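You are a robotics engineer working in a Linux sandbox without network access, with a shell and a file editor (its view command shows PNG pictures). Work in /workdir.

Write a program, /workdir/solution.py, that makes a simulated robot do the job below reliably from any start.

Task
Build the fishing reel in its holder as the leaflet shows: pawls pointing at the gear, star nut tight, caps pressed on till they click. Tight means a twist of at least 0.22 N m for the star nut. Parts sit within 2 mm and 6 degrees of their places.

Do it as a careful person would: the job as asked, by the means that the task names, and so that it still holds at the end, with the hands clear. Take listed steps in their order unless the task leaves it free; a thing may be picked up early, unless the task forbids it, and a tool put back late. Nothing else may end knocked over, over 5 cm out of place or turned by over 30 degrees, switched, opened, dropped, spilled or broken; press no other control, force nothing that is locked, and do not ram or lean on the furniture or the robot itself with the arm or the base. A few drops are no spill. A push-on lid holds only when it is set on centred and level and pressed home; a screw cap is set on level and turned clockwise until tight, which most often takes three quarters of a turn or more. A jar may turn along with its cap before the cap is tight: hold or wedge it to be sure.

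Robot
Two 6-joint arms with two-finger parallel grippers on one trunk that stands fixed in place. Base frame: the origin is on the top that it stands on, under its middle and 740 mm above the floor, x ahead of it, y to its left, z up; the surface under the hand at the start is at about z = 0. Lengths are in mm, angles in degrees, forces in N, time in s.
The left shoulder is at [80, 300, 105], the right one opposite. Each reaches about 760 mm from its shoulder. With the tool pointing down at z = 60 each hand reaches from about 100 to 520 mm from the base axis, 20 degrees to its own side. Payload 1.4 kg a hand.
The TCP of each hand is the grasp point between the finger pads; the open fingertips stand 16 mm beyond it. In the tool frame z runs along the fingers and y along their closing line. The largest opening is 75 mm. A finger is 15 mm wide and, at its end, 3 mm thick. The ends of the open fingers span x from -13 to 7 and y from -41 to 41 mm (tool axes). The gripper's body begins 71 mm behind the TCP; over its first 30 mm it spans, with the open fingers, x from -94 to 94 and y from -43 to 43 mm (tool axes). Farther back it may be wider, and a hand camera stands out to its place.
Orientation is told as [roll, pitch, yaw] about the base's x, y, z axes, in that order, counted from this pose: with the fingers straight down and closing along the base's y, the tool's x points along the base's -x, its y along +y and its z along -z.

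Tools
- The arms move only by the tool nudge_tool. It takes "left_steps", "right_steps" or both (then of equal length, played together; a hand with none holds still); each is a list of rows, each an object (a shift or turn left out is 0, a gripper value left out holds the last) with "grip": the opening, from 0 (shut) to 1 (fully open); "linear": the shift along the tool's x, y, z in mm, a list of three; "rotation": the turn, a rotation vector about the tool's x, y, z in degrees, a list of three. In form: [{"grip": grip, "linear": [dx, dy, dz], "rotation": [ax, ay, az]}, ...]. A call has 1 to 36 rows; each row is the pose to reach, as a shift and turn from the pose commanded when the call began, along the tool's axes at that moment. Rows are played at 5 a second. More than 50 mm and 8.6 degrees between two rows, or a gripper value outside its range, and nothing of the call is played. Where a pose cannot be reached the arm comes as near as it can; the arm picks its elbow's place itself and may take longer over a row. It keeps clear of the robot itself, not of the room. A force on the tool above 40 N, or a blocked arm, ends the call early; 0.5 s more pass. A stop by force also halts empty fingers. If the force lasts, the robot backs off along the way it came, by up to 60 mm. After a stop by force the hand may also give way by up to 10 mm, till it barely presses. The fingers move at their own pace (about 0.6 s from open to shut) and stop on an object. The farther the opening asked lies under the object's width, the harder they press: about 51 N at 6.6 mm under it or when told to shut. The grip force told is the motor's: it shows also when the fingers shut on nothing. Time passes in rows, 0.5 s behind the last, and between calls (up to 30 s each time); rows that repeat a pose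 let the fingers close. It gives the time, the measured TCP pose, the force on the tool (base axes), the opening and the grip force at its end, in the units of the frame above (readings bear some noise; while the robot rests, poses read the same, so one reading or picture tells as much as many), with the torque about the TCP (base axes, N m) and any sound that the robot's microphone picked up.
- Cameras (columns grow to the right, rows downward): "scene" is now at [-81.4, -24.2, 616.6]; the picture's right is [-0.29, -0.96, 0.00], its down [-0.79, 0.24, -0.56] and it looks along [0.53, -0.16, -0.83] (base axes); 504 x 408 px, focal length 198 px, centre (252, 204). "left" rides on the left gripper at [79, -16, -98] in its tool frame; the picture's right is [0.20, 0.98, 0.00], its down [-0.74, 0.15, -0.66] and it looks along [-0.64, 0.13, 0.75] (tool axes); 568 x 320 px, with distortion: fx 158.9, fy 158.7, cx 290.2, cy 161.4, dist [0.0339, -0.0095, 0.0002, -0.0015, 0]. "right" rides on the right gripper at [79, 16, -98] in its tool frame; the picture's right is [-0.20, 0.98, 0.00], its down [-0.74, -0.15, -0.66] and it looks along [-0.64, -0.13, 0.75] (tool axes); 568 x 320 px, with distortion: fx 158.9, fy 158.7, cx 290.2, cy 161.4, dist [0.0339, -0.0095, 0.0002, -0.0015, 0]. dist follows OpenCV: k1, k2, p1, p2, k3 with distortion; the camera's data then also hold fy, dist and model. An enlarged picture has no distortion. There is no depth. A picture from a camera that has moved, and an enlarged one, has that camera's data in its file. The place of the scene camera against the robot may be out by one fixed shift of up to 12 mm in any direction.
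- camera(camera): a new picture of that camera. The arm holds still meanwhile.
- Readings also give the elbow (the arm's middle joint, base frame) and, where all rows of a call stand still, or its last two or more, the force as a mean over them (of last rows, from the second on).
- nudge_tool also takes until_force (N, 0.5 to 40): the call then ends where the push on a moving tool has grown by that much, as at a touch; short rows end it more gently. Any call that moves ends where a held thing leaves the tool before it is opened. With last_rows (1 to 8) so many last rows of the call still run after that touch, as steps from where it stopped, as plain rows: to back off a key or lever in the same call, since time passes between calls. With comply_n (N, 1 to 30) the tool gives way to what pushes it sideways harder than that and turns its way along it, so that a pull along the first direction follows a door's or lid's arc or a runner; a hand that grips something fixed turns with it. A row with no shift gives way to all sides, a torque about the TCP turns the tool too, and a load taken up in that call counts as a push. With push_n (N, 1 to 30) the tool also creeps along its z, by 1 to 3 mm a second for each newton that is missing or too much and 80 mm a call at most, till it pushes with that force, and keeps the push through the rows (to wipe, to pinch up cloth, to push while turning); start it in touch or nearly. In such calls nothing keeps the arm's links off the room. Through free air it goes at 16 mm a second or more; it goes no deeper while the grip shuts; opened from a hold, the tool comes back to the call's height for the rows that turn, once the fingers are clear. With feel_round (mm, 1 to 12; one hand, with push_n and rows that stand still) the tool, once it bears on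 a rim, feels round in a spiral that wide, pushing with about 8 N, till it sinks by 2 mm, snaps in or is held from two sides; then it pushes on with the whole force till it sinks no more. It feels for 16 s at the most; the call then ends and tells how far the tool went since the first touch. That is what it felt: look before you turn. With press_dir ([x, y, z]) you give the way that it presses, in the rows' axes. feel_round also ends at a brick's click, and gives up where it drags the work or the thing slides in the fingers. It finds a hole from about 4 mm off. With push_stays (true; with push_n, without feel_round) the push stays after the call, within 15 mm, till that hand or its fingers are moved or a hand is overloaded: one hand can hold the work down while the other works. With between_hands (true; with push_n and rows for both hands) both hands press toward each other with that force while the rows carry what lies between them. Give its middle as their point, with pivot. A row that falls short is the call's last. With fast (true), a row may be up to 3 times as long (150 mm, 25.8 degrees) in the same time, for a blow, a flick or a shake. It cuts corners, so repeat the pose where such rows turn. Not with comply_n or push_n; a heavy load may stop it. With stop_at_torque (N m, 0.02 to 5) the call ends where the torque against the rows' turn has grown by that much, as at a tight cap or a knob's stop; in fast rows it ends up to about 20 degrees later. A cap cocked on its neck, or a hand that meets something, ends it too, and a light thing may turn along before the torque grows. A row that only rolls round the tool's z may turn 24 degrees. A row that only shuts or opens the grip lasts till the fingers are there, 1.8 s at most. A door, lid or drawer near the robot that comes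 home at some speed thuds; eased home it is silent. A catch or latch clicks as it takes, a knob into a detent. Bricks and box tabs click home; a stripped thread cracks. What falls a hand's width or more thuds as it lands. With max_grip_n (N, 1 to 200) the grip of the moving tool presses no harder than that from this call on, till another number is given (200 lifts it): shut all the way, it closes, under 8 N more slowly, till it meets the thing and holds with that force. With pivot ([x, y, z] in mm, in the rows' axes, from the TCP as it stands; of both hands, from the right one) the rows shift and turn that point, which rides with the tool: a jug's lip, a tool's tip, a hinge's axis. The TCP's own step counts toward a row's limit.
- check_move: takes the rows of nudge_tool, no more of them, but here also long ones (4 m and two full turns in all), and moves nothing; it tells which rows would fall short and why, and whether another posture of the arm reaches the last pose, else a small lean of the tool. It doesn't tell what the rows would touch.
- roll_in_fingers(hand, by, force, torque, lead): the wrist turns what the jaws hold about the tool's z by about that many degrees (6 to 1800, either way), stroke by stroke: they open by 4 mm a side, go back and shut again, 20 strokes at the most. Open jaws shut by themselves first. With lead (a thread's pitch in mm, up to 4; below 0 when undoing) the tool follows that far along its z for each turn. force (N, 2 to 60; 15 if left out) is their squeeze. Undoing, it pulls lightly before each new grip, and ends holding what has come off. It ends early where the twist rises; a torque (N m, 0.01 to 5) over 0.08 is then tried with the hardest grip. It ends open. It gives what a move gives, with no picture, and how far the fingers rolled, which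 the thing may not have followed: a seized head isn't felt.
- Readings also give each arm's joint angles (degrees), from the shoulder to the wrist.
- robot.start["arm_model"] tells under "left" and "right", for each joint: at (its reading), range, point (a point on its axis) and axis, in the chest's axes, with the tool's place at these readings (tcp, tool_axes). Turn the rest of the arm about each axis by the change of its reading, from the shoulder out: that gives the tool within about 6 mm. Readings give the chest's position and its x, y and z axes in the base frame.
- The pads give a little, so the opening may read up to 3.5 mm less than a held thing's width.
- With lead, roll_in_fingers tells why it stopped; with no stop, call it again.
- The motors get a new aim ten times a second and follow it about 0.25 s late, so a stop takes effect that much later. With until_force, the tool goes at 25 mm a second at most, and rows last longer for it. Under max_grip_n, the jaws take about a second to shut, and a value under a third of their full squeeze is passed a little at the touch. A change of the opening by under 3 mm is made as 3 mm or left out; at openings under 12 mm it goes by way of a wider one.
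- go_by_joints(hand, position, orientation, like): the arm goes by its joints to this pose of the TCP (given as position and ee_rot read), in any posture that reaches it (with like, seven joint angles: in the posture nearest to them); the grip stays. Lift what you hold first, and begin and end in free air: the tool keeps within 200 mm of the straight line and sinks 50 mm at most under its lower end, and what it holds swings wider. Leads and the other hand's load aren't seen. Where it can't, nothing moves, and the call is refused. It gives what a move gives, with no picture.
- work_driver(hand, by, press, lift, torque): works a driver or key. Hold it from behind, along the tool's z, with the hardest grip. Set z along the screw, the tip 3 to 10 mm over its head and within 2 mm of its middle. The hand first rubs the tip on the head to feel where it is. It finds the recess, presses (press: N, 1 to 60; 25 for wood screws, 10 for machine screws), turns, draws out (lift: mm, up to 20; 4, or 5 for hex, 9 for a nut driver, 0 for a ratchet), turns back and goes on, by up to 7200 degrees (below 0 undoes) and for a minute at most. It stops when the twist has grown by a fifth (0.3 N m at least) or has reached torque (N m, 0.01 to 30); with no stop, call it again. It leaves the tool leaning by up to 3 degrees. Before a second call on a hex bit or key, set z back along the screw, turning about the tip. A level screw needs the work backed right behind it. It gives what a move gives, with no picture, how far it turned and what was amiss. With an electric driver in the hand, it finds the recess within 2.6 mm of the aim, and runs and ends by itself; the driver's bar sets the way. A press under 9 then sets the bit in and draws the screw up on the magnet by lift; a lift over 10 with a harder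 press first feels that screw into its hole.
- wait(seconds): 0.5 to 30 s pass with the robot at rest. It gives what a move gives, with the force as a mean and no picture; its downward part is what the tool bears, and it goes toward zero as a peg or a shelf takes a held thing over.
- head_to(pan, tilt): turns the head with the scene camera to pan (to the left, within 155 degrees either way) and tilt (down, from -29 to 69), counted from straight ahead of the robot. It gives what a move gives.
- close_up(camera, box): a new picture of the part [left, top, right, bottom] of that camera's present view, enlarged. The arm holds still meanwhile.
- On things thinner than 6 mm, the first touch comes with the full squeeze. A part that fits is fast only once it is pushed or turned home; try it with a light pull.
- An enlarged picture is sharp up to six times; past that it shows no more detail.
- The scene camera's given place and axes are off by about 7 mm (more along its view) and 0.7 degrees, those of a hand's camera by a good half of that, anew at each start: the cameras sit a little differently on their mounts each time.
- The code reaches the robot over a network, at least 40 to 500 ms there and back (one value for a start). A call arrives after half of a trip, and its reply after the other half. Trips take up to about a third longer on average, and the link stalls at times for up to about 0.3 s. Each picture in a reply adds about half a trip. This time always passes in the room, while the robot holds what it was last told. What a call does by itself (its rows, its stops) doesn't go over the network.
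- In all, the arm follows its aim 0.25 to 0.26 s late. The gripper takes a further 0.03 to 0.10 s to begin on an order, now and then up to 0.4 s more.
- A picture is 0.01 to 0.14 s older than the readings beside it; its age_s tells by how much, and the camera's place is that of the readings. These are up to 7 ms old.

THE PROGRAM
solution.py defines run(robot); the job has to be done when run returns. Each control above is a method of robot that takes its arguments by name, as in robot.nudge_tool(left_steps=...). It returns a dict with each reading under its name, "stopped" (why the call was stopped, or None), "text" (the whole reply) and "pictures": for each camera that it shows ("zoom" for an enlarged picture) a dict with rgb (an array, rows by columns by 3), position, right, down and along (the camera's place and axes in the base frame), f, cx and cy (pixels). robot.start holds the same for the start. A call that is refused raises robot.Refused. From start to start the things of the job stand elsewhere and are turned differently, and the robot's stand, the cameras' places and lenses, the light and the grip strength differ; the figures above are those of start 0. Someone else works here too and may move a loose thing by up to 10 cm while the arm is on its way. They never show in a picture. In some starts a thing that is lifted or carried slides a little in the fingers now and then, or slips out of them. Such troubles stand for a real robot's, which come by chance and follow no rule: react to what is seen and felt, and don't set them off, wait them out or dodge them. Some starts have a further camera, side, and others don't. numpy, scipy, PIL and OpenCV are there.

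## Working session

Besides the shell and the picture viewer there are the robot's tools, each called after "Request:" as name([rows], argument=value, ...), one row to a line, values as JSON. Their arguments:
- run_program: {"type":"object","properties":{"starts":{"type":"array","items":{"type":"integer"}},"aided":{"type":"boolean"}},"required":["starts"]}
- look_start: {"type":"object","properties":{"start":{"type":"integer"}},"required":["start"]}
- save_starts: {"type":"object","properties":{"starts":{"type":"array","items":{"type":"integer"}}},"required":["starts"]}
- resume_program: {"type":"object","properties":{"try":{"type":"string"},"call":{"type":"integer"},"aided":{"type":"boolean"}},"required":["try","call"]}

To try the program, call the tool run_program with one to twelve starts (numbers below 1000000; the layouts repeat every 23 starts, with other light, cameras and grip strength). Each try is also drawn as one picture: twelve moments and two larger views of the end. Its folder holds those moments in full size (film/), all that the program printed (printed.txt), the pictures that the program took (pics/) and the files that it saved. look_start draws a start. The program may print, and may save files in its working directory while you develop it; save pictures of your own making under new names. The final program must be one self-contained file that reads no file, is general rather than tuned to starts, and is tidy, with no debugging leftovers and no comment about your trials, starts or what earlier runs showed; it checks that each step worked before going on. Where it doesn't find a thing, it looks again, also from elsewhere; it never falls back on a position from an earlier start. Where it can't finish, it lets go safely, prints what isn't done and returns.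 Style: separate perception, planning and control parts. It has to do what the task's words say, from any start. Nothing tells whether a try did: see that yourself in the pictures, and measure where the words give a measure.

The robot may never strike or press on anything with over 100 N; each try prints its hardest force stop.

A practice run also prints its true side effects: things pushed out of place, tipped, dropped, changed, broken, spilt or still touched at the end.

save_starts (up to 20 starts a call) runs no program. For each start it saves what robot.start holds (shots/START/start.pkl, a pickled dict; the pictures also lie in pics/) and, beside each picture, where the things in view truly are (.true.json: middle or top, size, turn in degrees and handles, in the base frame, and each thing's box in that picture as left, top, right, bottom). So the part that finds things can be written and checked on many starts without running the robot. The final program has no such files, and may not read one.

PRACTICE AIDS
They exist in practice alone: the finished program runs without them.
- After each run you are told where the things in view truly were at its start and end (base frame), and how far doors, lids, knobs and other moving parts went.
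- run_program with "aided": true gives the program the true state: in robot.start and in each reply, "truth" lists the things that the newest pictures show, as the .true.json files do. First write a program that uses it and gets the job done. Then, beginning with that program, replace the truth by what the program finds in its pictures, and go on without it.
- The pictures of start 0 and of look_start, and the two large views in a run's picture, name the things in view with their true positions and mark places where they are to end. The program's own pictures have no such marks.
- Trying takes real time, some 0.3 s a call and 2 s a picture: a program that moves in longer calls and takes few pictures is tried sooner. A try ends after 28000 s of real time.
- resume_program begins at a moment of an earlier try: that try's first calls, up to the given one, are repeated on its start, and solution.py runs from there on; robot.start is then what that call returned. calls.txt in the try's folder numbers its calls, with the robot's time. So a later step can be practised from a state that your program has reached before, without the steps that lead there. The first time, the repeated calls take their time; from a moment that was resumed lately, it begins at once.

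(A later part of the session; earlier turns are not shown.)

```bash
cd /workdir && cat src/30_vision.py src/35_cameras.py
```

```text
# ======================================================================================================
# Perception: pictures, and fitting shapes to the edges in them
# ======================================================================================================

EDGE_BINS = 8


def hidden_share(shape, pose, eye, others):
    """The share of a thing's edges that other things hide from an eye."""
    points = pose(shape.edges(pose.inverse()(eye), 6.0)[0])
    hidden = np.zeros(len(points), bool)
    for other, place in others:
        hidden |= other.hides(place.inverse()(points), place.inverse()(eye))
    return float(hidden.mean())


class View:
    """A picture without distortion, with its camera. The camera's pose may be told in any frame.

    The blockers are shapes with poses that stand in the way, such as the fingers.
    """

    def __init__(self, rgb, f, centre, pose, blockers=(), filled=None):
        self.rgb, self.f, self.centre, self.pose = rgb, f, np.array(centre, float), pose
        self.size = np.array(rgb.shape[1::-1])
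        self.blockers = list(blockers)
        self.filled = np.ones(rgb.shape[:2], bool) if filled is None else filled
        self._tones = self._grain = self._edge_maps = None

    @staticmethod
    def stitched(pictures, pose, blockers=()):
        """One view from enlarged pictures that were taken from one place, with their exposures made alike."""
        f = float(np.median([picture["f"] for picture in pictures]))
        tiles = [(p["rgb"], f / p["f"], (0.5 - np.array([p["cx"], p["cy"]])) * f / p["f"]) for p in pictures]
        starts = np.array([start for _, _, start in tiles])
        ends = np.array([start + (np.array(rgb.shape[1::-1]) - 1) * stretch for rgb, stretch, start in tiles])
        centre = -starts.min(0)
        width, height = np.floor(ends.max(0) + centre + 1e-6).astype(int) + 1
        whole, filled = np.zeros((height, width, 3), np.float32), np.zeros((height, width), bool)
        for (rgb, stretch, start), end in zip(tiles, ends):
            low, high = np.ceil(start + centre - 1e-6).astype(int), np.floor(end + centre + 1e-6).astype(int) + 1
            move = np.hstack([stretch * np.eye(2), (start + centre - low)[:, None]])
            tile = cv2.warpAffine(rgb, move, tuple(map(int, high - low)), flags=cv2.INTER_CUBIC,
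                                  borderMode=cv2.BORDER_REPLICATE).astype(np.float32)
            area = np.s_[low[1]:high[1], low[0]:high[0]]
            shared = filled[area] & (tile.max(2) < 240) & (tile.max(2) > 25)
            if shared.sum() > 100:
                tile *= np.clip(np.median(whole[area][shared].sum(1) / tile[shared].sum(1)), 0.7, 1.4)
            whole[area] = np.where(filled[area][..., None], whole[area], tile)
            filled[area] = True
        return View(np.clip(whole + 0.5, 0, 255).astype(np.uint8), f, centre, pose, blockers, filled)

    def around(self, points, margin, finest=None):
        """The part of the view that shows some points with a margin (mm), at most so many pixels to the mm."""
        pixels, scale = self.project(points), self.scale(np.mean(points, 0))
        low = np.clip(pixels.min(0) - margin * scale - 8, 0, self.size - 16).astype(int)
        high = np.clip(pixels.max(0) + margin * scale + 8, low + 16, self.size).astype(int)
        area = np.s_[low[1]:high[1], low[0]:high[0]]
        part = View(self.rgb[area], self.f, self.centre - low, self.pose, self.blockers, self.filled[area])
        return part.shrunk(finest / scale) if finest and finest < 0.8 * scale else part

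    def shrunk(self, factor):
        rgb, filled = (cv2.resize(a, None, fx=factor, fy=factor, interpolation=cv2.INTER_AREA)
                       for a in (self.rgb, self.filled.astype(np.float32)))
        return View(rgb, self.f * factor, (self.centre + 0.5) * factor - 0.5, self.pose, self.blockers, filled > 0.99)

    def seen_from(self, pose):
        """The same picture, with another idea of where its camera was."""
        view = copy.copy(self)
        view.pose = pose
        return view

    def moved(self, by):
        """The same view, told in another frame."""
        view = copy.copy(self)
        view.pose, view.blockers = by @ self.pose, [(shape, by @ pose) for shape, pose in self.blockers]
        return view

    def sample(self, image, pixels):
        at = np.clip(np.round(pixels), 0, self.size - 1).astype(int)
        return image[at[..., 1], at[..., 0]]

    def project(self, points):
        local = (np.asarray(points, float) - self.pose.p) @ self.pose.R
        return self.f * local[..., :2] / np.maximum(local[..., 2:], 1.0) + self.centre

    def rays(self, pixels):
        plane = (np.asarray(pixels, float) - self.centre) / self.f
        return unit(np.concatenate([plane, np.ones(plane.shape[:-1] + (1,))], -1)) @ self.pose.R.T

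    def on_plane(self, pixels, z):
        rays = self.rays(pixels)
        return self.pose.p + rays * (z - self.pose.p[2]) / np.minimum(rays[..., 2:], -1e-3)

    def scale(self, point):
        """Pixels to the millimetre at a point."""
        return self.f / max(float((point - self.pose.p) @ self.pose.R[:, 2]), 1.0)

    def contains(self, pixels, margin=0):
        return np.all((pixels >= margin) & (pixels <= self.size - 1 - margin), -1) & self.sample(self.filled, pixels)

    @property
    def tones(self):
        """The picture with its dark tones spread, so that edges count alike in light and shade."""
        if self._tones is None:
            self._tones = cv2.GaussianBlur(np.sqrt(self.rgb.astype(np.float32) + 12) * 16, (0, 0), 0.7)
        return self._tones

    @property
    def grain(self):
        if self._grain is None:
            steps = np.linalg.norm(self.tones[::3, 2::3] - self.tones[::3, :-2:3], axis=2)[self.filled[::3, 2::3]]
            self._grain = float(np.median(steps)) / 2 if steps.size else 1.0
        return self._grain

    @property
    def edge_maps(self):
        """For each edge direction, how clearly an edge of that direction runs through each pixel."""
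        if self._edge_maps is None:
            smooth = cv2.GaussianBlur(self.tones, (0, 0), 0.8)
            gx, gy = (cv2.Sobel(smooth, cv2.CV_32F, dx, 1 - dx, scale=0.125) for dx in (1, 0))
            xx, xy, yy = (gx * gx).sum(2), (gx * gy).sum(2), (gy * gy).sum(2)
            strength = (xx + yy) / (xx + yy + (2.5 + self.grain) ** 2)
            across = 0.5 * np.arctan2(2 * xy, xx - yy)
            self._edge_maps = [(strength * np.cos(across - k * math.pi / EDGE_BINS) ** 8).astype(np.float32)
                               for k in range(EDGE_BINS)]
        return self._edge_maps

    def outline(self, shape, pose, spacing=5.0, others=()):
        """The edges of a shape that this view shows: points, pixels, normals in the picture, weights."""
        scale = self.scale(pose.p + pose.axis * shape.height / 2)
        eye = pose.inverse()(self.pose.p)
        points, tangents, weights = shape.edges(eye, spacing / scale)
        placed = pose(points)
        keep = np.flatnonzero(self.contains(self.project(placed), 3))
        keep = keep[~shape.hides(points[keep], eye)]
        for other, other_pose in list(others) + self.blockers:
            back = other_pose.inverse()
            keep = keep[~other.hides(back(placed[keep]), back(self.pose.p))]
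        placed = placed[keep]
        pixels = self.project(placed)
        along = (self.project(placed + 0.05 * tangents[keep] @ pose.R.T) - pixels) / (0.05 * scale)
        seen_length = np.minimum(np.linalg.norm(along, axis=1), 1.0)
        return placed, pixels, unit(along)[:, ::-1] * [1, -1], weights[keep] * seen_length

    def edge_peaks(self, pixels, normals, reach, count=4):
        """Along each normal, where the clearest edges lie and how clear they are (0 to 1)."""
        steps = np.arange(-reach - 2, reach + 2.01, 0.5)
        line = pixels[:, None] + steps[:, None] * normals[:, None]
        sideways = normals[:, None, ::-1] * [1, -1]
        profiles = [cv2.remap(self.tones, (line + k * sideways).astype(np.float32), None, cv2.INTER_LINEAR,
                              borderMode=cv2.BORDER_REPLICATE) for k in (-2, -1, 0, 1, 2)]
        profile = np.mean(profiles, 0)
        slope = np.linalg.norm(profile[:, 4:] - profile[:, :-4], axis=2) / 2
        crosswise = np.linalg.norm(profiles[4] - profiles[0], axis=2)[:, 3:-3] / 4
        before, here, after = slope[:, :-2], slope[:, 1:-1], slope[:, 2:]
        floor = 1.5 + 0.8 * self.grain
        clear = here ** 2 / (here ** 2 + floor ** 2 + (2 * crosswise) ** 2) * here / (here + 0.5 * floor)
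        clear = np.where((here > before) & (here >= after), clear, 0)
        place = steps[3:-3] + 0.25 * (before - after) / np.minimum(before - 2 * here + after, -1e-6)
        best = np.argsort(-clear, 1)[:, :count]
        clear = np.take_along_axis(clear, best, 1)
        return np.where(clear > 0, np.take_along_axis(place, best, 1), 0), clear


def camera_pose(picture):
    u, _, v = np.linalg.svd(np.array([picture["right"], picture["down"], picture["along"]], float).T)
    return Pose(picture["position"], u @ v)


def match_edges(offsets, clear, moved, width):
    """For each outline point the edge that suits it best: how far off it is, and how well it suits."""
    miss = offsets - moved[:, None]
    suits = clear * np.exp(-0.5 * (miss / width) ** 2)
    best = suits.argmax(1)[:, None]
    return np.take_along_axis(miss, best, 1)[:, 0], np.take_along_axis(suits, best, 1)[:, 0]


def spread(shift, turn, axes=None):
    """The covariance of a pose that may be off by these shifts and turns along the given axes."""
    sizes = np.concatenate([np.broadcast_to(shift, 3), np.broadcast_to(turn, 3)]).astype(float)
    frame = np.kron(np.eye(2), np.eye(3) if axes is None else axes)
    return frame @ np.diag(sizes ** 2) @ frame.T


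def sight_errors(view, shape, pose, others):
    """How far a shape's small errors may mislead a fit: most along the line of sight, and the more the less shows of it.

    Returns the point of the shape's axis that this is told about, the general covariance and that along the line.
    """
    points = view.outline(shape, pose, 12.0, others)[0]
    points = points if len(points) > 5 else pose(shape.corners)
    middle = pose((0, 0, pose.inverse()(points)[:, 2].mean()))
    ray = np.concatenate([unit(points.mean(0) - view.pose.p), np.zeros(3)])
    width = math.sqrt(2 * abs(np.linalg.eigvalsh(np.cov(np.cross(points, ray[:3]).T))[1]))
    coarseness = norm(middle - view.pose.p) / max(width, 5.0)
    return middle, spread(0.1, 0.1 + 0.06 * coarseness), np.outer(ray, ray) * (0.2 * coarseness) ** 2


class Doubt:
    """How far a pose may be off what is expected; its turns are about the given point of its own frame."""

    def __init__(self, covariance, about=(0, 0, 0)):
        self.information, self.about = np.linalg.inv(covariance), np.array(about, float)


class Fit:
    def __init__(self, pose, score, count, information=None):
        self.pose, self.score, self.count, self.information = pose, score, count, information


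def refine(views, shape, pose, expected, doubt, others=(), widths=(3.0, 1.6, 1.0), spacing=5.0):
    """Moves a pose till the shape's outline lies on the edges in the views."""
    score, total, information = 0.0, 0.0, doubt.information
    for width in widths:
        pivot = pose(doubt.about)
        rows, offsets, clear, weights = [], [], [], []
        for view in views:
            points, pixels, normals, weight = view.outline(shape, pose, spacing, others)
            if len(points) < 4 or not weight.any():
                continue
            shift = np.stack([((view.project(points + 0.01 * e) - pixels) * normals).sum(1) / 0.01
                              for e in np.eye(3)], 1)
            rows.append(np.hstack([shift, np.radians(np.cross(points - pivot, shift))]))
            found = view.edge_peaks(pixels, normals, math.ceil(2.5 * width + 1))
            offsets.append(found[0])
            clear.append(found[1])
            weights.append(weight)
        if not rows:
            return Fit(pose, 0.0, 0.0, doubt.information)
        rows, offsets, clear, weights = map(np.concatenate, (rows, offsets, clear, weights))
        off = np.concatenate([pivot - expected(doubt.about), rotation_vector(pose.R @ expected.R.T)])
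        trust = min(1.0, 25.0 / weights.sum()) / (0.5 * width) ** 2
        step = np.zeros(6)
        for _ in range(8):
            miss, suits = match_edges(offsets, clear, rows @ step, width)
            weighted = rows.T * (weights * suits * trust)
            information = weighted @ rows + doubt.information
            step += np.linalg.solve(information, weighted @ miss - doubt.information @ (off + step))
        total = float(weights.sum())
        score = float(weights @ match_edges(offsets, clear, rows @ step, width)[1]) / total
        pose = pose.turned(rotation(step[3:]), pivot).shifted(step[:3])
    return Fit(pose, score, total, information)


def slide_search(view, shape, poses, reach, others=(), keep=3, slack=2.0, in_plane=True):
    """Slides each pose's outline over the picture, by up to reach mm, and returns the best places."""
    scale = view.scale(poses[0].p)
    stride = max(1, int(slack))
    span = int(reach * scale / stride) + 1
    pad = span * stride
    maps = [cv2.copyMakeBorder(cv2.GaussianBlur(m, (0, 0), slack * 0.6), pad, pad, pad, pad,
                               cv2.BORDER_CONSTANT, value=0.05) for m in view.edge_maps]
    spacing = max(4.0, shape.radius * scale / 10)
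    found = []
    for pose in poses:
        _, pixels, normals, weights = view.outline(shape, pose, spacing, others)
        if len(pixels) < 6:
            continue
        bins = np.round(np.arctan2(normals[:, 1], normals[:, 0]) / math.pi * EDGE_BINS).astype(int) % EDGE_BINS
        votes = np.zeros((2 * span + 1, 2 * span + 1), np.float32)
        for (u, v), k, weight in zip(np.round(pixels).astype(int), bins, weights):
            votes += np.float32(weight) * maps[k][v:v + 2 * pad + 1:stride, u:u + 2 * pad + 1:stride]
        votes /= weights.sum()
        tops = np.argwhere(votes == cv2.dilate(votes, np.ones((5, 5), np.uint8)))
        middle = pose.p + pose.axis * shape.height / 2
        for row, column in sorted(tops, key=lambda t: -votes[t[0], t[1]])[:keep]:
            ray = view.rays(view.project(middle) + (np.array([column, row]) - span) * stride)
            normal = pose.axis if in_plane and ray @ pose.axis < -0.3 else -unit(middle - view.pose.p)
            depth = (middle - view.pose.p) @ normal / min(ray @ normal, -1e-3)
            found.append((float(votes[row, column]), pose.shifted(view.pose.p + depth * ray - middle)))
    found.sort(key=lambda item: -item[0])
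    return [pose for _, pose in found[:keep]]


# ======================================================================================================
# Perception: taking pictures
# ======================================================================================================


class Camera:
    """Takes enlarged pictures of wanted places and joins them into one view."""

    def __init__(self, robot, name):
        self.robot, self.name = robot, name
        picture = robot.start["pictures"][name]
        self.f, self.centre = float(picture["f"]), np.array([picture["cx"], picture["cy"]], float)
        self.size = np.array(picture["rgb"].shape[1::-1], float)
        self.bend = picture.get("dist", (0.0, 0.0))[:2]
        self.told = camera_pose(picture)

    def pixels(self, pose, points):
        """Where points lie in the plain picture; those out of sight are left out."""
        local = pose.inverse()(np.atleast_2d(points))
        plane = local[:, :2] / np.maximum(local[:, 2:], 1e-3)
        spread = np.minimum((plane ** 2).sum(1, keepdims=True), 4.0)
        pixels = self.f * plane * (1 + self.bend[0] * spread + self.bend[1] * spread ** 2) + self.centre
        return pixels[(local[:, 2] > 1) & np.all((pixels > 0) & (pixels < self.size), 1)]

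    def boxes(self, pixels, zoom):
        """Boxes of one enlargement that together cover some pixels."""
        tile = self.size / zoom
        low, high = pixels.min(0), pixels.max(0)
        counts = np.maximum(np.ceil((high - low - 0.07 * tile) / (0.93 * tile)), 1).astype(int)
        first = (low + high - tile - (counts - 1) * 0.93 * tile) / 2
        boxes = []
        for index in itertools.product(range(counts[0]), range(counts[1])):
            corner = np.clip(first + 0.93 * tile * index, 0, self.size - tile)
            if np.all((pixels >= corner) & (pixels <= corner + tile), 1).any():
                boxes.append([float(v) for v in (*corner, *(corner + tile))])
        return boxes

    def take(self, pose, points, zoom):
        """Enlarged pictures that show the points, from a camera that is at about this pose."""
        pixels = self.pixels(pose, points)
        boxes = self.boxes(pixels, zoom) if len(pixels) else []
        return [self.robot.close_up(camera=self.name, box=box)["pictures"]["zoom"] for box in boxes]
```

```bash
cd /workdir && cat src/00_head.py src/55_planning.py
```

```text
"""Builds the fishing reel in its holder, in the order that the leaflet shows.

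Parts of this file: geometry, the shapes of the things, perception, planning, control, and the job.
Lengths are in mm and angles in degrees.
"""
import contextlib
import copy
import functools
import itertools
import math
import re

import cv2
import numpy as np
from scipy import ndimage
from scipy.spatial import cKDTree


# ======================================================================================================
# Planning: how each part is held, where it goes, and how the arm gets there
# ======================================================================================================

PARKED, ASIDE = (100, 300, 215, 26), (0, 200, 205, 26)
OFF_FEET, OFF_MAST, OFF_SHOULDER, OFF_OTHER_ARM = 8.0, 10.0, 14.0, 26.0
STROKE_CLEARANCE = 22.0
CRAMPED_REACH, SHORTEST_STROKE_REACH, EASY_REACH = 200.0, 450.0, 640.0
UPRIGHT_LEANS = (10, 17, 3, 24, -8)
LEANS = UPRIGHT_LEANS + (31, 38, 44)
LONG_LEANS = LEANS + (47, *range(50, 71, 2), -16, -24, -32)
RIGHTING_LEANS = (-34, -28, -22, 35, 41, 47)
DRAWN = (PAWL, GEAR, BEARING, PRESSURE_PLATE, SLEEVE, NUT, SPINDLE_CAP, HANDLE, HANDLE_CAP)
SLANT_LOOKS = (35, 75), (55, 110), (85, 145), (130, 150), (190, 170), (260, 200)
STEEP_LOOKS = (-35, 55), (-45, 85), (-10, 60), (20, 75)
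ALL_WAYS = tuple(range(0, 360, 15))


class Hold:
    """A way to hold a kind: the hand's directions in the part's frame, the part's width between the fingers,
    the height of the fingertips' lowest corner on it, and the height of what they can touch first, if anything."""

    def __init__(self, ways, width, height=0.0, floor=0.0, force=200.0):
        self.ways, self.width, self.height, self.floor, self.force = ways, width, height, floor, force

    def clearance(self, kind):
        """How far above its grip the hand is clear of the part."""
        return kind.shape.height - self.height + 10

    def tool(self, way, lean):
        """The tool's pose in the part's frame."""
        axes = tool_axes(way, lean)
        tips = 0.06 * lean * heading(way) + (self.height + 6.4 * abs(math.sin(math.radians(lean)))) * UP
        return Pose(tips - FINGERTIP * axes[:, 2], axes)


HOLDS = {
    PLATE: [Hold(ALL_WAYS, 12, 45, None), Hold(ALL_WAYS, 12, 60, None)],
    PAWL: [Hold(tuple(half + k for half in (0, 180) for k in (-24, -12, 0, 12, 24)), 14.8, 3.0)],
    GEAR: [Hold(tuple(11.25 + 22.5 * k for k in range(16)), 36.3)],
    BEARING: [Hold(ALL_WAYS, 24, 0.8)],
    SPOOL: [Hold(ALL_WAYS, 35.8, 23.65, 23.65)],
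    WASHER: [Hold(ALL_WAYS, 34, -2.0, None, 12.0), Hold(ALL_WAYS, 34, force=12.0)],
    PRESSURE_PLATE: [Hold(ALL_WAYS, 34)],
    SLEEVE: [Hold(ALL_WAYS, 20)],
    NUT: [Hold(tuple(range(30, 360, 60)), 44, 1.5)],
    SPINDLE_CAP: [Hold(ALL_WAYS, 19, 1.5)],
    HANDLE: [Hold(ALL_WAYS, 18, 9, None), Hold(ALL_WAYS, 18, 16, None)],
    HANDLE_CAP: [Hold(ALL_WAYS, 16, 1.5)],
    GUARD: [Hold((0, 180), 11.8, 28, None), Hold((90, 270), 45.6, 30, None), Hold((90, 270), 45.6, 33, None)],
    LYING_GUARD: [Hold((0, 180), 45.6, 1.5)],
    UPENDED_GUARD: [Hold((0, 180), 50, 28, None)],
    LYING_PAWL: [Hold((0, 180), 16.5)],
    **{kind: [Hold((0, 180), kind.shape.height, kind.shape.height / 2 - 6)] for kind in LYING_ROUNDS},
    **{kind: [Hold(ALL_WAYS, 2 * kind.shape.radius, 3.0)] for kind in UPENDED_CAPS},
}
SPANNER_HOLD = Hold(tuple(range(0, 360, 60)), 38, -1.5)
PRESSING_GAPS = {PLATE: 0, PAWL: 10, GEAR: 17, BEARING: 16, SPOOL: 28, WASHER: 20, PRESSURE_PLATE: 20, SLEEVE: 15.5,
                 SPINDLE_CAP: 0, HANDLE: 11.5, HANDLE_CAP: 0, GUARD: 0}


class Seat:
    """A part's place on another thing. The part goes straight down onto it from the entry height,
    and may be let go up to the drop above it. A firm seat is a push fit."""

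    def __init__(self, kind, base, x, y, z, entry, yaw=0.0, drop=0.0, firm=False):
        self.kind, self.base, self.pose = kind, base, Pose.upright(x, y, z, yaw)
        self.rise, self.drop, self.firm = entry - z, drop, firm


SEATS = [
    Seat(PLATE, HOLDER, 0, 0, HOLDER_TOP, 30),
    Seat(PAWL, PLATE, PAWL_PIN, 0, 5.8, PAWL_PIN_TOP, 180, drop=2),
    Seat(PAWL, PLATE, -PAWL_PIN, 0, 5.8, PAWL_PIN_TOP, drop=2),
    Seat(GEAR, PLATE, 0, 0, 7.0, SPINDLE_TOP, drop=24),
    Seat(BEARING, PLATE, 0, 0, 16.0, SPINDLE_TOP, drop=12, firm=True),
    Seat(SPOOL, PLATE, 0, 0, 18.0, SPINDLE_TOP, 20),
    Seat(BEARING, PLATE, 0, 0, 46.0, SPINDLE_TOP, drop=12, firm=True),
    Seat(WASHER, PLATE, 0, 0, 54.0, SPINDLE_TOP, drop=7),
    Seat(PRESSURE_PLATE, PLATE, 0, 0, 57.0, SPINDLE_TOP, drop=3),
    Seat(SLEEVE, PLATE, 0, 0, 65.0, SPINDLE_TOP, drop=3),
    Seat(NUT, PLATE, 0, 0, 77.0, SPINDLE_TOP),
    Seat(SPINDLE_CAP, PLATE, 0, 0, 90.3, SPINDLE_TOP, firm=True),
    Seat(HANDLE, SPOOL, HANDLE_PIN, 0, 23.65, HANDLE_PIN_TOP, drop=3),
    Seat(HANDLE, SPOOL, -HANDLE_PIN, 0, 23.65, HANDLE_PIN_TOP, drop=3),
    Seat(HANDLE_CAP, SPOOL, HANDLE_PIN, 0, 49.0, HANDLE_PIN_TOP, firm=True),
    Seat(HANDLE_CAP, SPOOL, -HANDLE_PIN, 0, 49.0, HANDLE_PIN_TOP, firm=True),
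    Seat(GUARD, PLATE, 0, GUARD_PINS, 5.8, GUARD_PIN_TOP),
]
STEPS = SEATS[:5] + SEATS[1:3] + SEATS[5:]  # the pawls are checked once more before the spool hides them
CLICKING = (SPINDLE_CAP, HANDLE_CAP)


class Grasp:
    """A hold with one direction and lean: the part's pose in the tool's frame, and the room on each side of it."""

    def __init__(self, hold, way, lean, spare=6.0):
        self.hold, self.way, self.lean, self.spare = hold, way, lean, spare
        self.part = hold.tool(way, lean).inverse()

    @property
    def opening(self):
        return self.hold.width + 2 * self.spare


class Room:
    """The free room for one arm, among the things of the scene, the robot's mast and the rods of its other arm."""

    def __init__(self, scene, arm, other_arm, but=()):
        self.arm, self.posture = arm, arm.posture
        shapes = [thing.placed for thing in scene.things if thing.state != HELD and thing not in but]
        self.points = np.concatenate([pose(shape.cloud) for shape, pose in shapes] + [scene.clutter] + FEET.solids[0].cloud(6.0))
        self.tree = cKDTree(self.points)
        self.rods = [(MAST.solids[0], OFF_MAST)] + [(other_arm[0], OFF_SHOULDER)]
        self.rods += [(rod, OFF_OTHER_ARM) for rod in other_arm[1:]]

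    def around_hand(self, tool, gap, above=-FAR, load=None):
        """The distance from the hand, and from its load, to the nearest point above some height."""
        points = self.points[self.tree.query_ball_point(tool((-10, 0, -45)), 150)]
        points = points[points[:, 2] > above]
        back = np.concatenate([camera_shape(self.posture.linkage.sign).corners, hand_shape(round(gap)).corners])
        least = tool(back[back[:, 2] < -45])[:, 2].min()
        if len(points):
            local = tool.inverse()(points)
            shapes = [(hand_shape(round(gap)), local), (camera_shape(self.posture.linkage.sign), local)]
            shapes += [(load[0], load[1].inverse()(local))] if load else []
            least = min([least] + [shape.distances(inner).min() for shape, inner in shapes])
        return float(least)

    def around_arm(self, joints):
        rods = self.posture.linkage.links(joints + self.posture.errors[:6])
        least = min(min(rod.a[2], rod.b[2]) - rod.radius for rod in rods)
        for rod in rods:
            near = self.tree.query_ball_point((rod.a + rod.b) / 2, norm(rod.b - rod.a) / 2 + rod.radius + 20)
            least = min([least] + ([rod.distances(self.points[near]).min()] if near else []))
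        return float(least)

    def off_robot(self, joints, gap=30.0, load=None):
        """How much farther the arm is from the rest of the robot, and from refused poses, than it has to be."""
        linkage = self.posture.linkage
        links, tool = linkage.links(joints), linkage.tool(joints)
        hand = tool(hand_points(linkage.sign, 10 * round(gap / 10)))
        gaps = [OVER_FEET.distances(hand).min() - OFF_FEET]
        if load:
            hand = np.concatenate([hand, (tool @ load[1])(load[0].corners[::3])])
        points = np.concatenate([hand] + [link.a + shares(7) * (link.b - link.a) for link in links])
        radii = np.repeat([0.0] + [link.radius for link in links], [len(hand)] + [7] * len(links))
        gaps += [(rod.distances(points) - radii).min() - margin for rod, margin in self.rods]
        gaps += [rod.distances(hand).min() - OFF_SHOULDER for rod in (Capsule(flat(linkage.base), linkage.base, 45), links[0])]
        gaps += [norm(tool.p - pose.p) + 2 * tool.turn_to(pose) - 30 for pose in self.posture.shunned]
        return float(min(gaps))

    def admits(self, tool, gap):
        """Whether the robot allows a pose; it is asked only about those near to its body."""
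        joints = self.posture.nearest_joints(tool)[0]
        return self.off_robot(joints, gap) > 60 or self.arm.may_reach(joints)

    def around(self, joints, gap, load=None):
        tool = self.posture.tool_at(joints)
        lowest = min(lowest_point(hand_shape(round(gap)), tool)[2], lowest_point(load[0], tool @ load[1])[2] if load else FAR)
        return min(self.around_hand(tool, gap, load=load), self.around_arm(joints), 10 + self.off_robot(joints, gap, load), lowest)

    def effort(self, tool, least_room=3.0):
        """How awkward a pose is for the arm; infinite where it can't be taken."""
        joints, room = self.posture.nearest_joints(tool)
        apart = self.off_robot(joints) if room >= least_room else -FAR
        if apart < -12:
            return math.inf
        crowded = max(0.0, 30 - apart) / 8 + max(0.0, -apart) / 3
        return max(0.0, 10 - room) / 4 + abs(joints[4]) / 40 + (joints[5] / 100) ** 2 + crowded

    def tightness(self, tool, gap, wanted, least):
        """How cramped it is for a hand that comes straight down to a pose; infinite where it doesn't fit."""
        room = self.around_hand(tool, gap, lowest_point(hand_shape(round(gap)), tool)[2] + wanted / 2)
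        if room < least or self.around_arm(self.posture.nearest_joints(tool)[0]) < 3:
            return math.inf
        return 3 * max(0.0, wanted - room) / wanted

    def route(self, goal, gap, load=None):
        """Joint angles to pass on the way to a goal, as low as is safe, or None if no way is free."""
        start, linkage = self.posture.read, self.posture.linkage
        ends = [(self.posture.tool_at(joints), self.around(joints, gap, load)) for joints in (start, goal)]

        def leaving(joints, height, way):
            """Straight up, and then: no more, drawn in, tucked in, or swung to the front."""
            tool = self.posture.tool_at(joints)
            lifted = tool.raised(max(0.0, height - tool.p[2]))
            inward = max(0.0, linkage.reach_to(tool.p) - 220) * heading(linkage.direction_to(tool.p))
            up = self.posture.nearest_joints(lifted)[0]
            return [joints, up, (up, self.posture.nearest_joints(lifted.shifted(-inward))[0],
                                 linkage.station(joints[0] * linkage.sign, 175, max(height, 205), 26), up * [0.6, 1, 1, 1, 1, 1])[way]]

        def spare_room(path, bar):
            worst = FAR
            for a, b in zip(path, path[1:]):
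                steps = 1 + int(norm(linkage.tool(a).p - linkage.tool(b).p) / 20 + np.abs(b - a).max() / 8)
                for joints in np.linspace(a, b, steps + 1)[1:]:
                    place = self.posture.tool_at(joints).p
                    needed = min([16.0] + [room - 2 + 0.3 * norm(place - tool.p) for tool, room in ends])
                    worst = min(worst, self.around(joints, gap, load) - needed)
                    if worst < bar:
                        return worst
            return worst

        best, most = None, -9.0
        options = itertools.product((0, 70, 100, 135, 170, 210, 260), range(4), range(4))
        for height, out, back in sorted(options, key=lambda option: max(1, *option[1:])):
            path = leaving(start, height, out) + leaving(goal, height, back)[::-1]
            room, stations = spare_room(path, most), [b for a, b in zip(path, path[1:]) if np.abs(b - a).max() > 0.01]
            if room > most and self.arm.may_pass(stations):
                best, most = stations, room
            if most >= 0:
                break
        return best


def way_out(room):
    """Joint angles by which an arm leaves the pose that it starts in: away from what stands tall, up, and drawn in."""
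    posture, linkage = room.posture, room.posture.linkage

    def stations(swing, back):
        swung = posture.tool.turned(rot_z(swing), linkage.base)
        direction = linkage.direction_to(swung.p)
        aside = swung.shifted((abs(swing) + 0.3 * back) * UP - back * heading(direction))
        lifted = Pose(flat(aside.p) + max(aside.p[2], 180) * UP, tool_axes(direction, 20))
        return [posture.nearest_joints(tool)[0] for tool in (aside, lifted)] + [linkage.station(direction * linkage.sign, *ASIDE[1:])]

    def cost(option):
        path = [posture.read] + stations(*option)
        gaps = [min(room.around_hand(posture.tool_at(joints), posture.gap, CLUTTER_HEIGHT + 1), 35)
                for a, b in zip(path, path[1:]) for joints in np.linspace(a, b, 8)]
        return np.sum((35 - np.array(gaps)) ** 2) + 5 * abs(option[0]) + option[1]

    return stations(*min(itertools.product((0, -8, 8, -16, 16), (0, 50, 100)), key=cost))


def lowest_point(shape, pose):
    corners = pose(shape.corners)
    return corners[corners[:, 2].argmin()]


def grasps_of(room, thing, leans):
    """The grasps that an arm can take on a thing as it stands, each with its cost, the best first."""
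    found = []
    for rank, hold in enumerate(HOLDS[thing.kind]):
        for way, lean in itertools.product(hold.ways, leans if thing.pose.p[2] + hold.height > -1 else ()):
            tool = thing.pose @ hold.tool(way, lean)
            cost = rank + abs(lean - 10) / 12 + room.effort(tool) + 0.3 * room.effort(tool.raised(hold.clearance(thing.kind)), 0.5)
            if cost < math.inf and thing.kind.shape.distances(hold.tool(way, lean)(fingertips(hold.width + 2))).min() > -0.5:
                found.append((cost, Grasp(hold, way, lean)))
    return sorted(found, key=lambda item: item[0])


def fingertips(gap):
    return np.concatenate([piece for piece in hand_shape(round(gap)).pieces[:-2]])


def crowding(room, thing, grasp):
    """How cramped a grasp is. The fingers open less wide where that helps."""
    options = []
    for spare in (6.0, 3.5):
        cost = room.tightness(thing.pose @ grasp.part.inverse(), grasp.hold.width + 2 * spare, min(spare, 5.0), 1.5)
        options.append((cost + (6 - spare) / 2, spare))
        if cost == 0:
            break
    cost, grasp.spare = min(options)
    tools = ((thing.pose @ grasp.part.inverse()).raised(height) for height in (-3, grasp.hold.clearance(thing.kind)))
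    return cost if cost < math.inf and all(room.admits(tool, grasp.opening) for tool in tools) else math.inf


def first_grasp(room, thing):
    """The best of all grasps on a thing that have room, or None."""
    return next((grasp for _, grasp in grasps_of(room, thing, LONG_LEANS) if crowding(room, thing, grasp) < math.inf), None)


def righting_grasp(room, thing):
    """The best of the grasps that leave the hand nearly a quarter turn to raise a tipped part by, or None."""
    grasps = [(cost - abs(grasp.lean - 6.5) / 2, grasp) for cost, grasp in grasps_of(room, thing, RIGHTING_LEANS)
              if thing.kind.period < 360 or grasp.part.R[2, 0] < 0]
    grasps.sort(key=lambda item: item[0])
    return next((grasp for _, grasp in grasps if crowding(room, thing, grasp) < math.inf), None)


def raised_grasps(kind, grasp):
    """A held, tipped part as it is when the hand has pitched toward standing it up, the farthest first: kinds and grasps."""
    part = grasp.part
    if kind.period < 360:
        part = part @ Pose(R=rot_z(180 + bearing_of(part.R[2] * [1, kind.period == 0, 0])))
    for angle in range(90, 64, -4):
        raised, regrasp = kind.raised_by(angle), copy.copy(grasp)
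        regrasp.part = part @ kind.inner @ raised.inner.inverse()
        yield raised, regrasp


class Setting:
    """How a held part is set down: its pose there, and how far above that the hand has to let go."""

    def __init__(self, turn, short, cost):
        self.turn, self.short, self.cost = turn, short, cost


def settings_of(room, kind, grasp, place, rise, drop, known=None, turns=None, slack=0.0):
    """The best way to set a held part straight down on a place from some height, or None. Slack lessens the margins."""
    known = {} if known is None else known
    period = kind.period or 15
    options = []
    for turn in np.arange(0, 360, period) if turns is None else turns:
        key = (round(grasp.way + turn) % 360, grasp.lean, grasp.hold)
        if key not in known:
            tool = place @ Pose(R=rot_z(turn)) @ grasp.part.inverse()
            known[key] = (0.0, 0.5 * room.effort(tool, 3 - 2 * slack) + room.effort(tool.raised(rise + 8), 3 - 2 * slack))
            if known[key][1] < math.inf:
                shorts = np.linspace(0, drop, 1 + min(int(drop / 2), 5))
                costs = [short / 10 + max(room.tightness(tool.raised(short), grasp.hold.width + wider, 5.0, 1.5 - 1.5 * slack)
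                                          for wider in (0, 7)) for short in shorts]
                known[key] = (shorts[np.argmin(costs)], known[key][1] + min(costs))
        options.append(Setting(turn, *known[key]))
    best = min(options, key=lambda setting: setting.cost)
    return best if best.cost < math.inf else None


def plan_move(room, thing, place, rise, drop, leans=LEANS, turns=None):
    """The best grasp that lets an arm take a thing and set it on a place: cost and grasp, or None."""
    best, known = None, {}
    for cost, grasp in grasps_of(room, thing, leans):
        if best and cost + 0.5 > best[0]:
            break
        setting = settings_of(room, thing.kind, grasp, place, rise, drop, known, turns)
        if setting and (best is None or cost + setting.cost < best[0]):
            cost += setting.cost + crowding(room, thing, grasp)
            if cost < (best[0] if best else math.inf):
                best = (cost, grasp)
    return best


def plan_press(room, kind, place, rise):
    """The tool's pose with its fingertips on top of a part in its place, or None."""
    height, options = min(kind.shape.height, 36.0) if kind is SPOOL else kind.shape.height, []
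    for way, lean in itertools.product(ALL_WAYS, LEANS):
        tool = place @ Hold((), 0, height).tool(way, lean).shifted(0.17 * np.sign(lean) * min(abs(lean), 24) * heading(way))
        options.append((abs(lean - 3) / 12 + room.effort(tool) + room.effort(tool.raised(rise)), tool))
    for cost, tool in sorted(options, key=lambda option: option[0]):
        if cost < math.inf and room.tightness(tool, PRESSING_GAPS[kind] + 3, 5.0, 1.5) < math.inf:
            return tool
    return None


class Stroke:
    """A pose of the shut hand on a thing, told from the thing's foot, and the shift that draws the thing along."""

    def __init__(self, style, tool, shift):
        self.style, self.tool, self.shift = style, tool, shift

    def poses(self, thing):
        return [self.tool.shifted(thing.pose.p + share * self.shift) for share in (0, 0.5, 1)]


def dipped(axes, point):
    """The pose of the shut hand with some axes whose lowest corner is just under a point."""
    corners = fingertips(0)[fingertips(0)[:, 2] > 0] @ axes.T
    return Pose(point - UP - corners[corners[:, 2] < corners[:, 2].min() + 0.3].mean(0), axes)


def best_stroke(room, thing, options, with_thing):
    """Of some strokes with their costs, the best that has room for the hand, and for the thing if that is asked; or None."""
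    for least, (cost, stroke) in itertools.product((6.0, 1.5), sorted(options, key=lambda option: option[0])):
        tools = stroke.poses(thing)
        load = (thing.kind.shape, tools[0].inverse() @ thing.pose) if with_thing else None
        if cost < math.inf and all(room.around_hand(tool, 0, load=load) > least and room.effort(tool) < math.inf
                                   and room.around_arm(room.posture.nearest_joints(tool)[0]) > 3 and room.admits(tool, 0)
                                   for tool in tools) and room.effort(tools[0].raised(STROKE_CLEARANCE), -FAR) < math.inf:
            return stroke
    return None


def plan_stroke(room, thing, farthest=45.0, failed=()):
    """How an arm can draw a far thing nearer, or one at its foot away from there; or None. The hand lies on its side,
    with the fingertips behind the thing or in its bore. Styles of stroke that have failed are put last."""
    shape, linkage, options = thing.kind.shape, room.posture.linkage, []
    styles = {(shape.radius + 3, 90): 0, (shape.radius + 3, 66): 1.5, (3, 66): 2, (0, 66): 3, (3, 90): 5, (-3, 90): 7}
    for turn, lean, sign, style in itertools.product((0, -12, 12, -24, 24, -36, 36), range(40, 75, 2), (1, -1), styles):
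        direction = linkage.direction_to(thing.pose.p) + turn + 180 * (linkage.reach_to(thing.pose.p) < CRAMPED_REACH)
        tool = dipped(tool_axes(direction, lean, sign * style[1]), style[0] * heading(direction) + shape.height * UP)
        cost = room.effort(tool.shifted(thing.pose.p)) + lean / 12 + styles[style] + 4 * failed.count(style)
        for share in (1, 0.5) if cost < math.inf else ():
            stroke = Stroke(style, tool, -share * farthest * heading(direction))
            ahead = thing.pose.p + stroke.shift + 8 * UP - np.outer((0, 25, 50), heading(direction - turn))
            options.append((cost + 2 / share + max(0.0, 30 + shape.radius - room.tree.query(ahead)[0].min()) / 8, stroke))
    return best_stroke(room, thing, options, True)


def plan_freeing(room, thing):
    """How an arm can draw a thing away from what it lies against, with the fingertips on top of it or in its bore; or None."""
    shape, options = thing.kind.shape, []
    if thing.kind in LARGE_KINDS or thing.pose.p[2] > 1 or shape.distances(thing.pose.inverse()(room.points)).min() > 20:
        return None
    shift = max(35 * round_directions(16), key=lambda shift: room.tree.query(thing.middle + shares(4) * shift)[0].sum())
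    for turn, lean in itertools.product(range(-90, 91, 15), (24, 31, 38, 44, 50)):
        tool = dipped(tool_axes(room.posture.linkage.direction_to(thing.pose.p) + turn, lean), (shape.height - 1) * UP)
        options.append((room.effort(tool.shifted(thing.pose.p)) + abs(lean - 31) / 12, Stroke(None, tool, shift)))
    return best_stroke(room, thing, options, False)


def free_swing(room, tool, about, gap):
    """How far the hand can turn clockwise about an upright axis."""
    for angle in range(0, 220, 10):
        turned = tool.turned(rot_z(-angle), about)
        if room.effort(turned) + room.effort(turned.raised(12), 1.0) == math.inf or room.tightness(turned.raised(8), gap, 5.0, 1.5) == math.inf:
            return angle - 10
    return 210


def spanner_grasp(room, nut):
    """The grasp from which a hand can turn the nut farthest: that angle, and the grasp."""
    grasps = [Grasp(SPANNER_HOLD, way, 0) for way in SPANNER_HOLD.ways]
    swings = [(free_swing(room, nut.pose @ grasp.part.inverse(), nut.pose.p, 62), grasp) for grasp in grasps]
    return max(swings, key=lambda swing: swing[0])


def viewpoint(room, point, distance, hidden=lambda eye: 0.0, offsets=SLANT_LOOKS, gap=50.0):
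    """Joint angles from which the hand's camera looks down on a point from about some distance, or None.

    A function tells which share of what is to be seen is hidden from a camera's place.
    """
    linkage = room.posture.linkage
    options = []
    for turn, lean, (back, height) in itertools.product((0, -25, 25, -50, 50, -80, 80, -110, 110), (5, 20, 35, 50), offsets):
        direction = linkage.direction_to(point) + turn
        tool = Pose(point - back * heading(direction) + height * UP, tool_axes(direction, lean))
        cost = room.effort(tool) + lean / 25 + abs(math.hypot(back, height) - distance) / 30
        options.append((cost + (8 * hidden(tool(lens_of(linkage.sign))) if cost < math.inf else 0), tool))
    for cost, tool in sorted(options, key=lambda option: option[0]):
        joints = room.posture.nearest_joints(tool)[0]
        if cost == math.inf:
            break
        if min(room.around_hand(tool, gap), room.around_arm(joints), 12 + room.off_robot(joints, gap)) > 22 and room.admits(tool, gap):
            return joints
    return None


def steep_viewpoint(room, point):
    return viewpoint(room, point, 60.0, lambda eye: angle_between(eye - point, UP) / 60, STEEP_LOOKS)


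def with_twins(kind, turns):
    """Some turns of a kind, with all those after which it looks the same."""
    return [turn + twin for turn in turns for twin in np.arange(0, 360, kind.period or 15)]


def free_spots(scene, thing, linkage, goal, reach=320.0, away_from=None):
    """Places on the bare table with room around them, at about some reach of an arm; the handiest first."""
    taken = ~ndimage.binary_closing(scene.bare, iterations=2) | scene.unknown | ~scene.on_table | (scene.off_things(CELLS) < 6)
    room = CELL * ndimage.distance_transform_edt(~taken) - thing.kind.shape.radius

    def distances(point):
        return np.linalg.norm(CELLS - flat(point), axis=2)

    fitter = np.array([linkage.base[0], math.copysign(linkage.base[1], goal[1]), 0])
    cost = np.maximum(np.abs(distances(linkage.base) - reach) - 70, 0) + np.maximum(distances(fitter) - 450, 0)
    cost += 3 * np.maximum(55 - room, 0) + 0.1 * distances(goal) + 3 * np.maximum(170 - CELLS[..., 0], 0)
    if away_from is not None:
        cost += 4 * np.maximum(300 - distances(away_from), 0)
    cost[room < 8] = math.inf
    spots = []
    while len(spots) < 10 and cost.min() < 600:
        spots.append(CELLS.reshape(-1, 3)[cost.argmin()])
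        cost[distances(spots[-1]) < 45] = math.inf
    return spots
```

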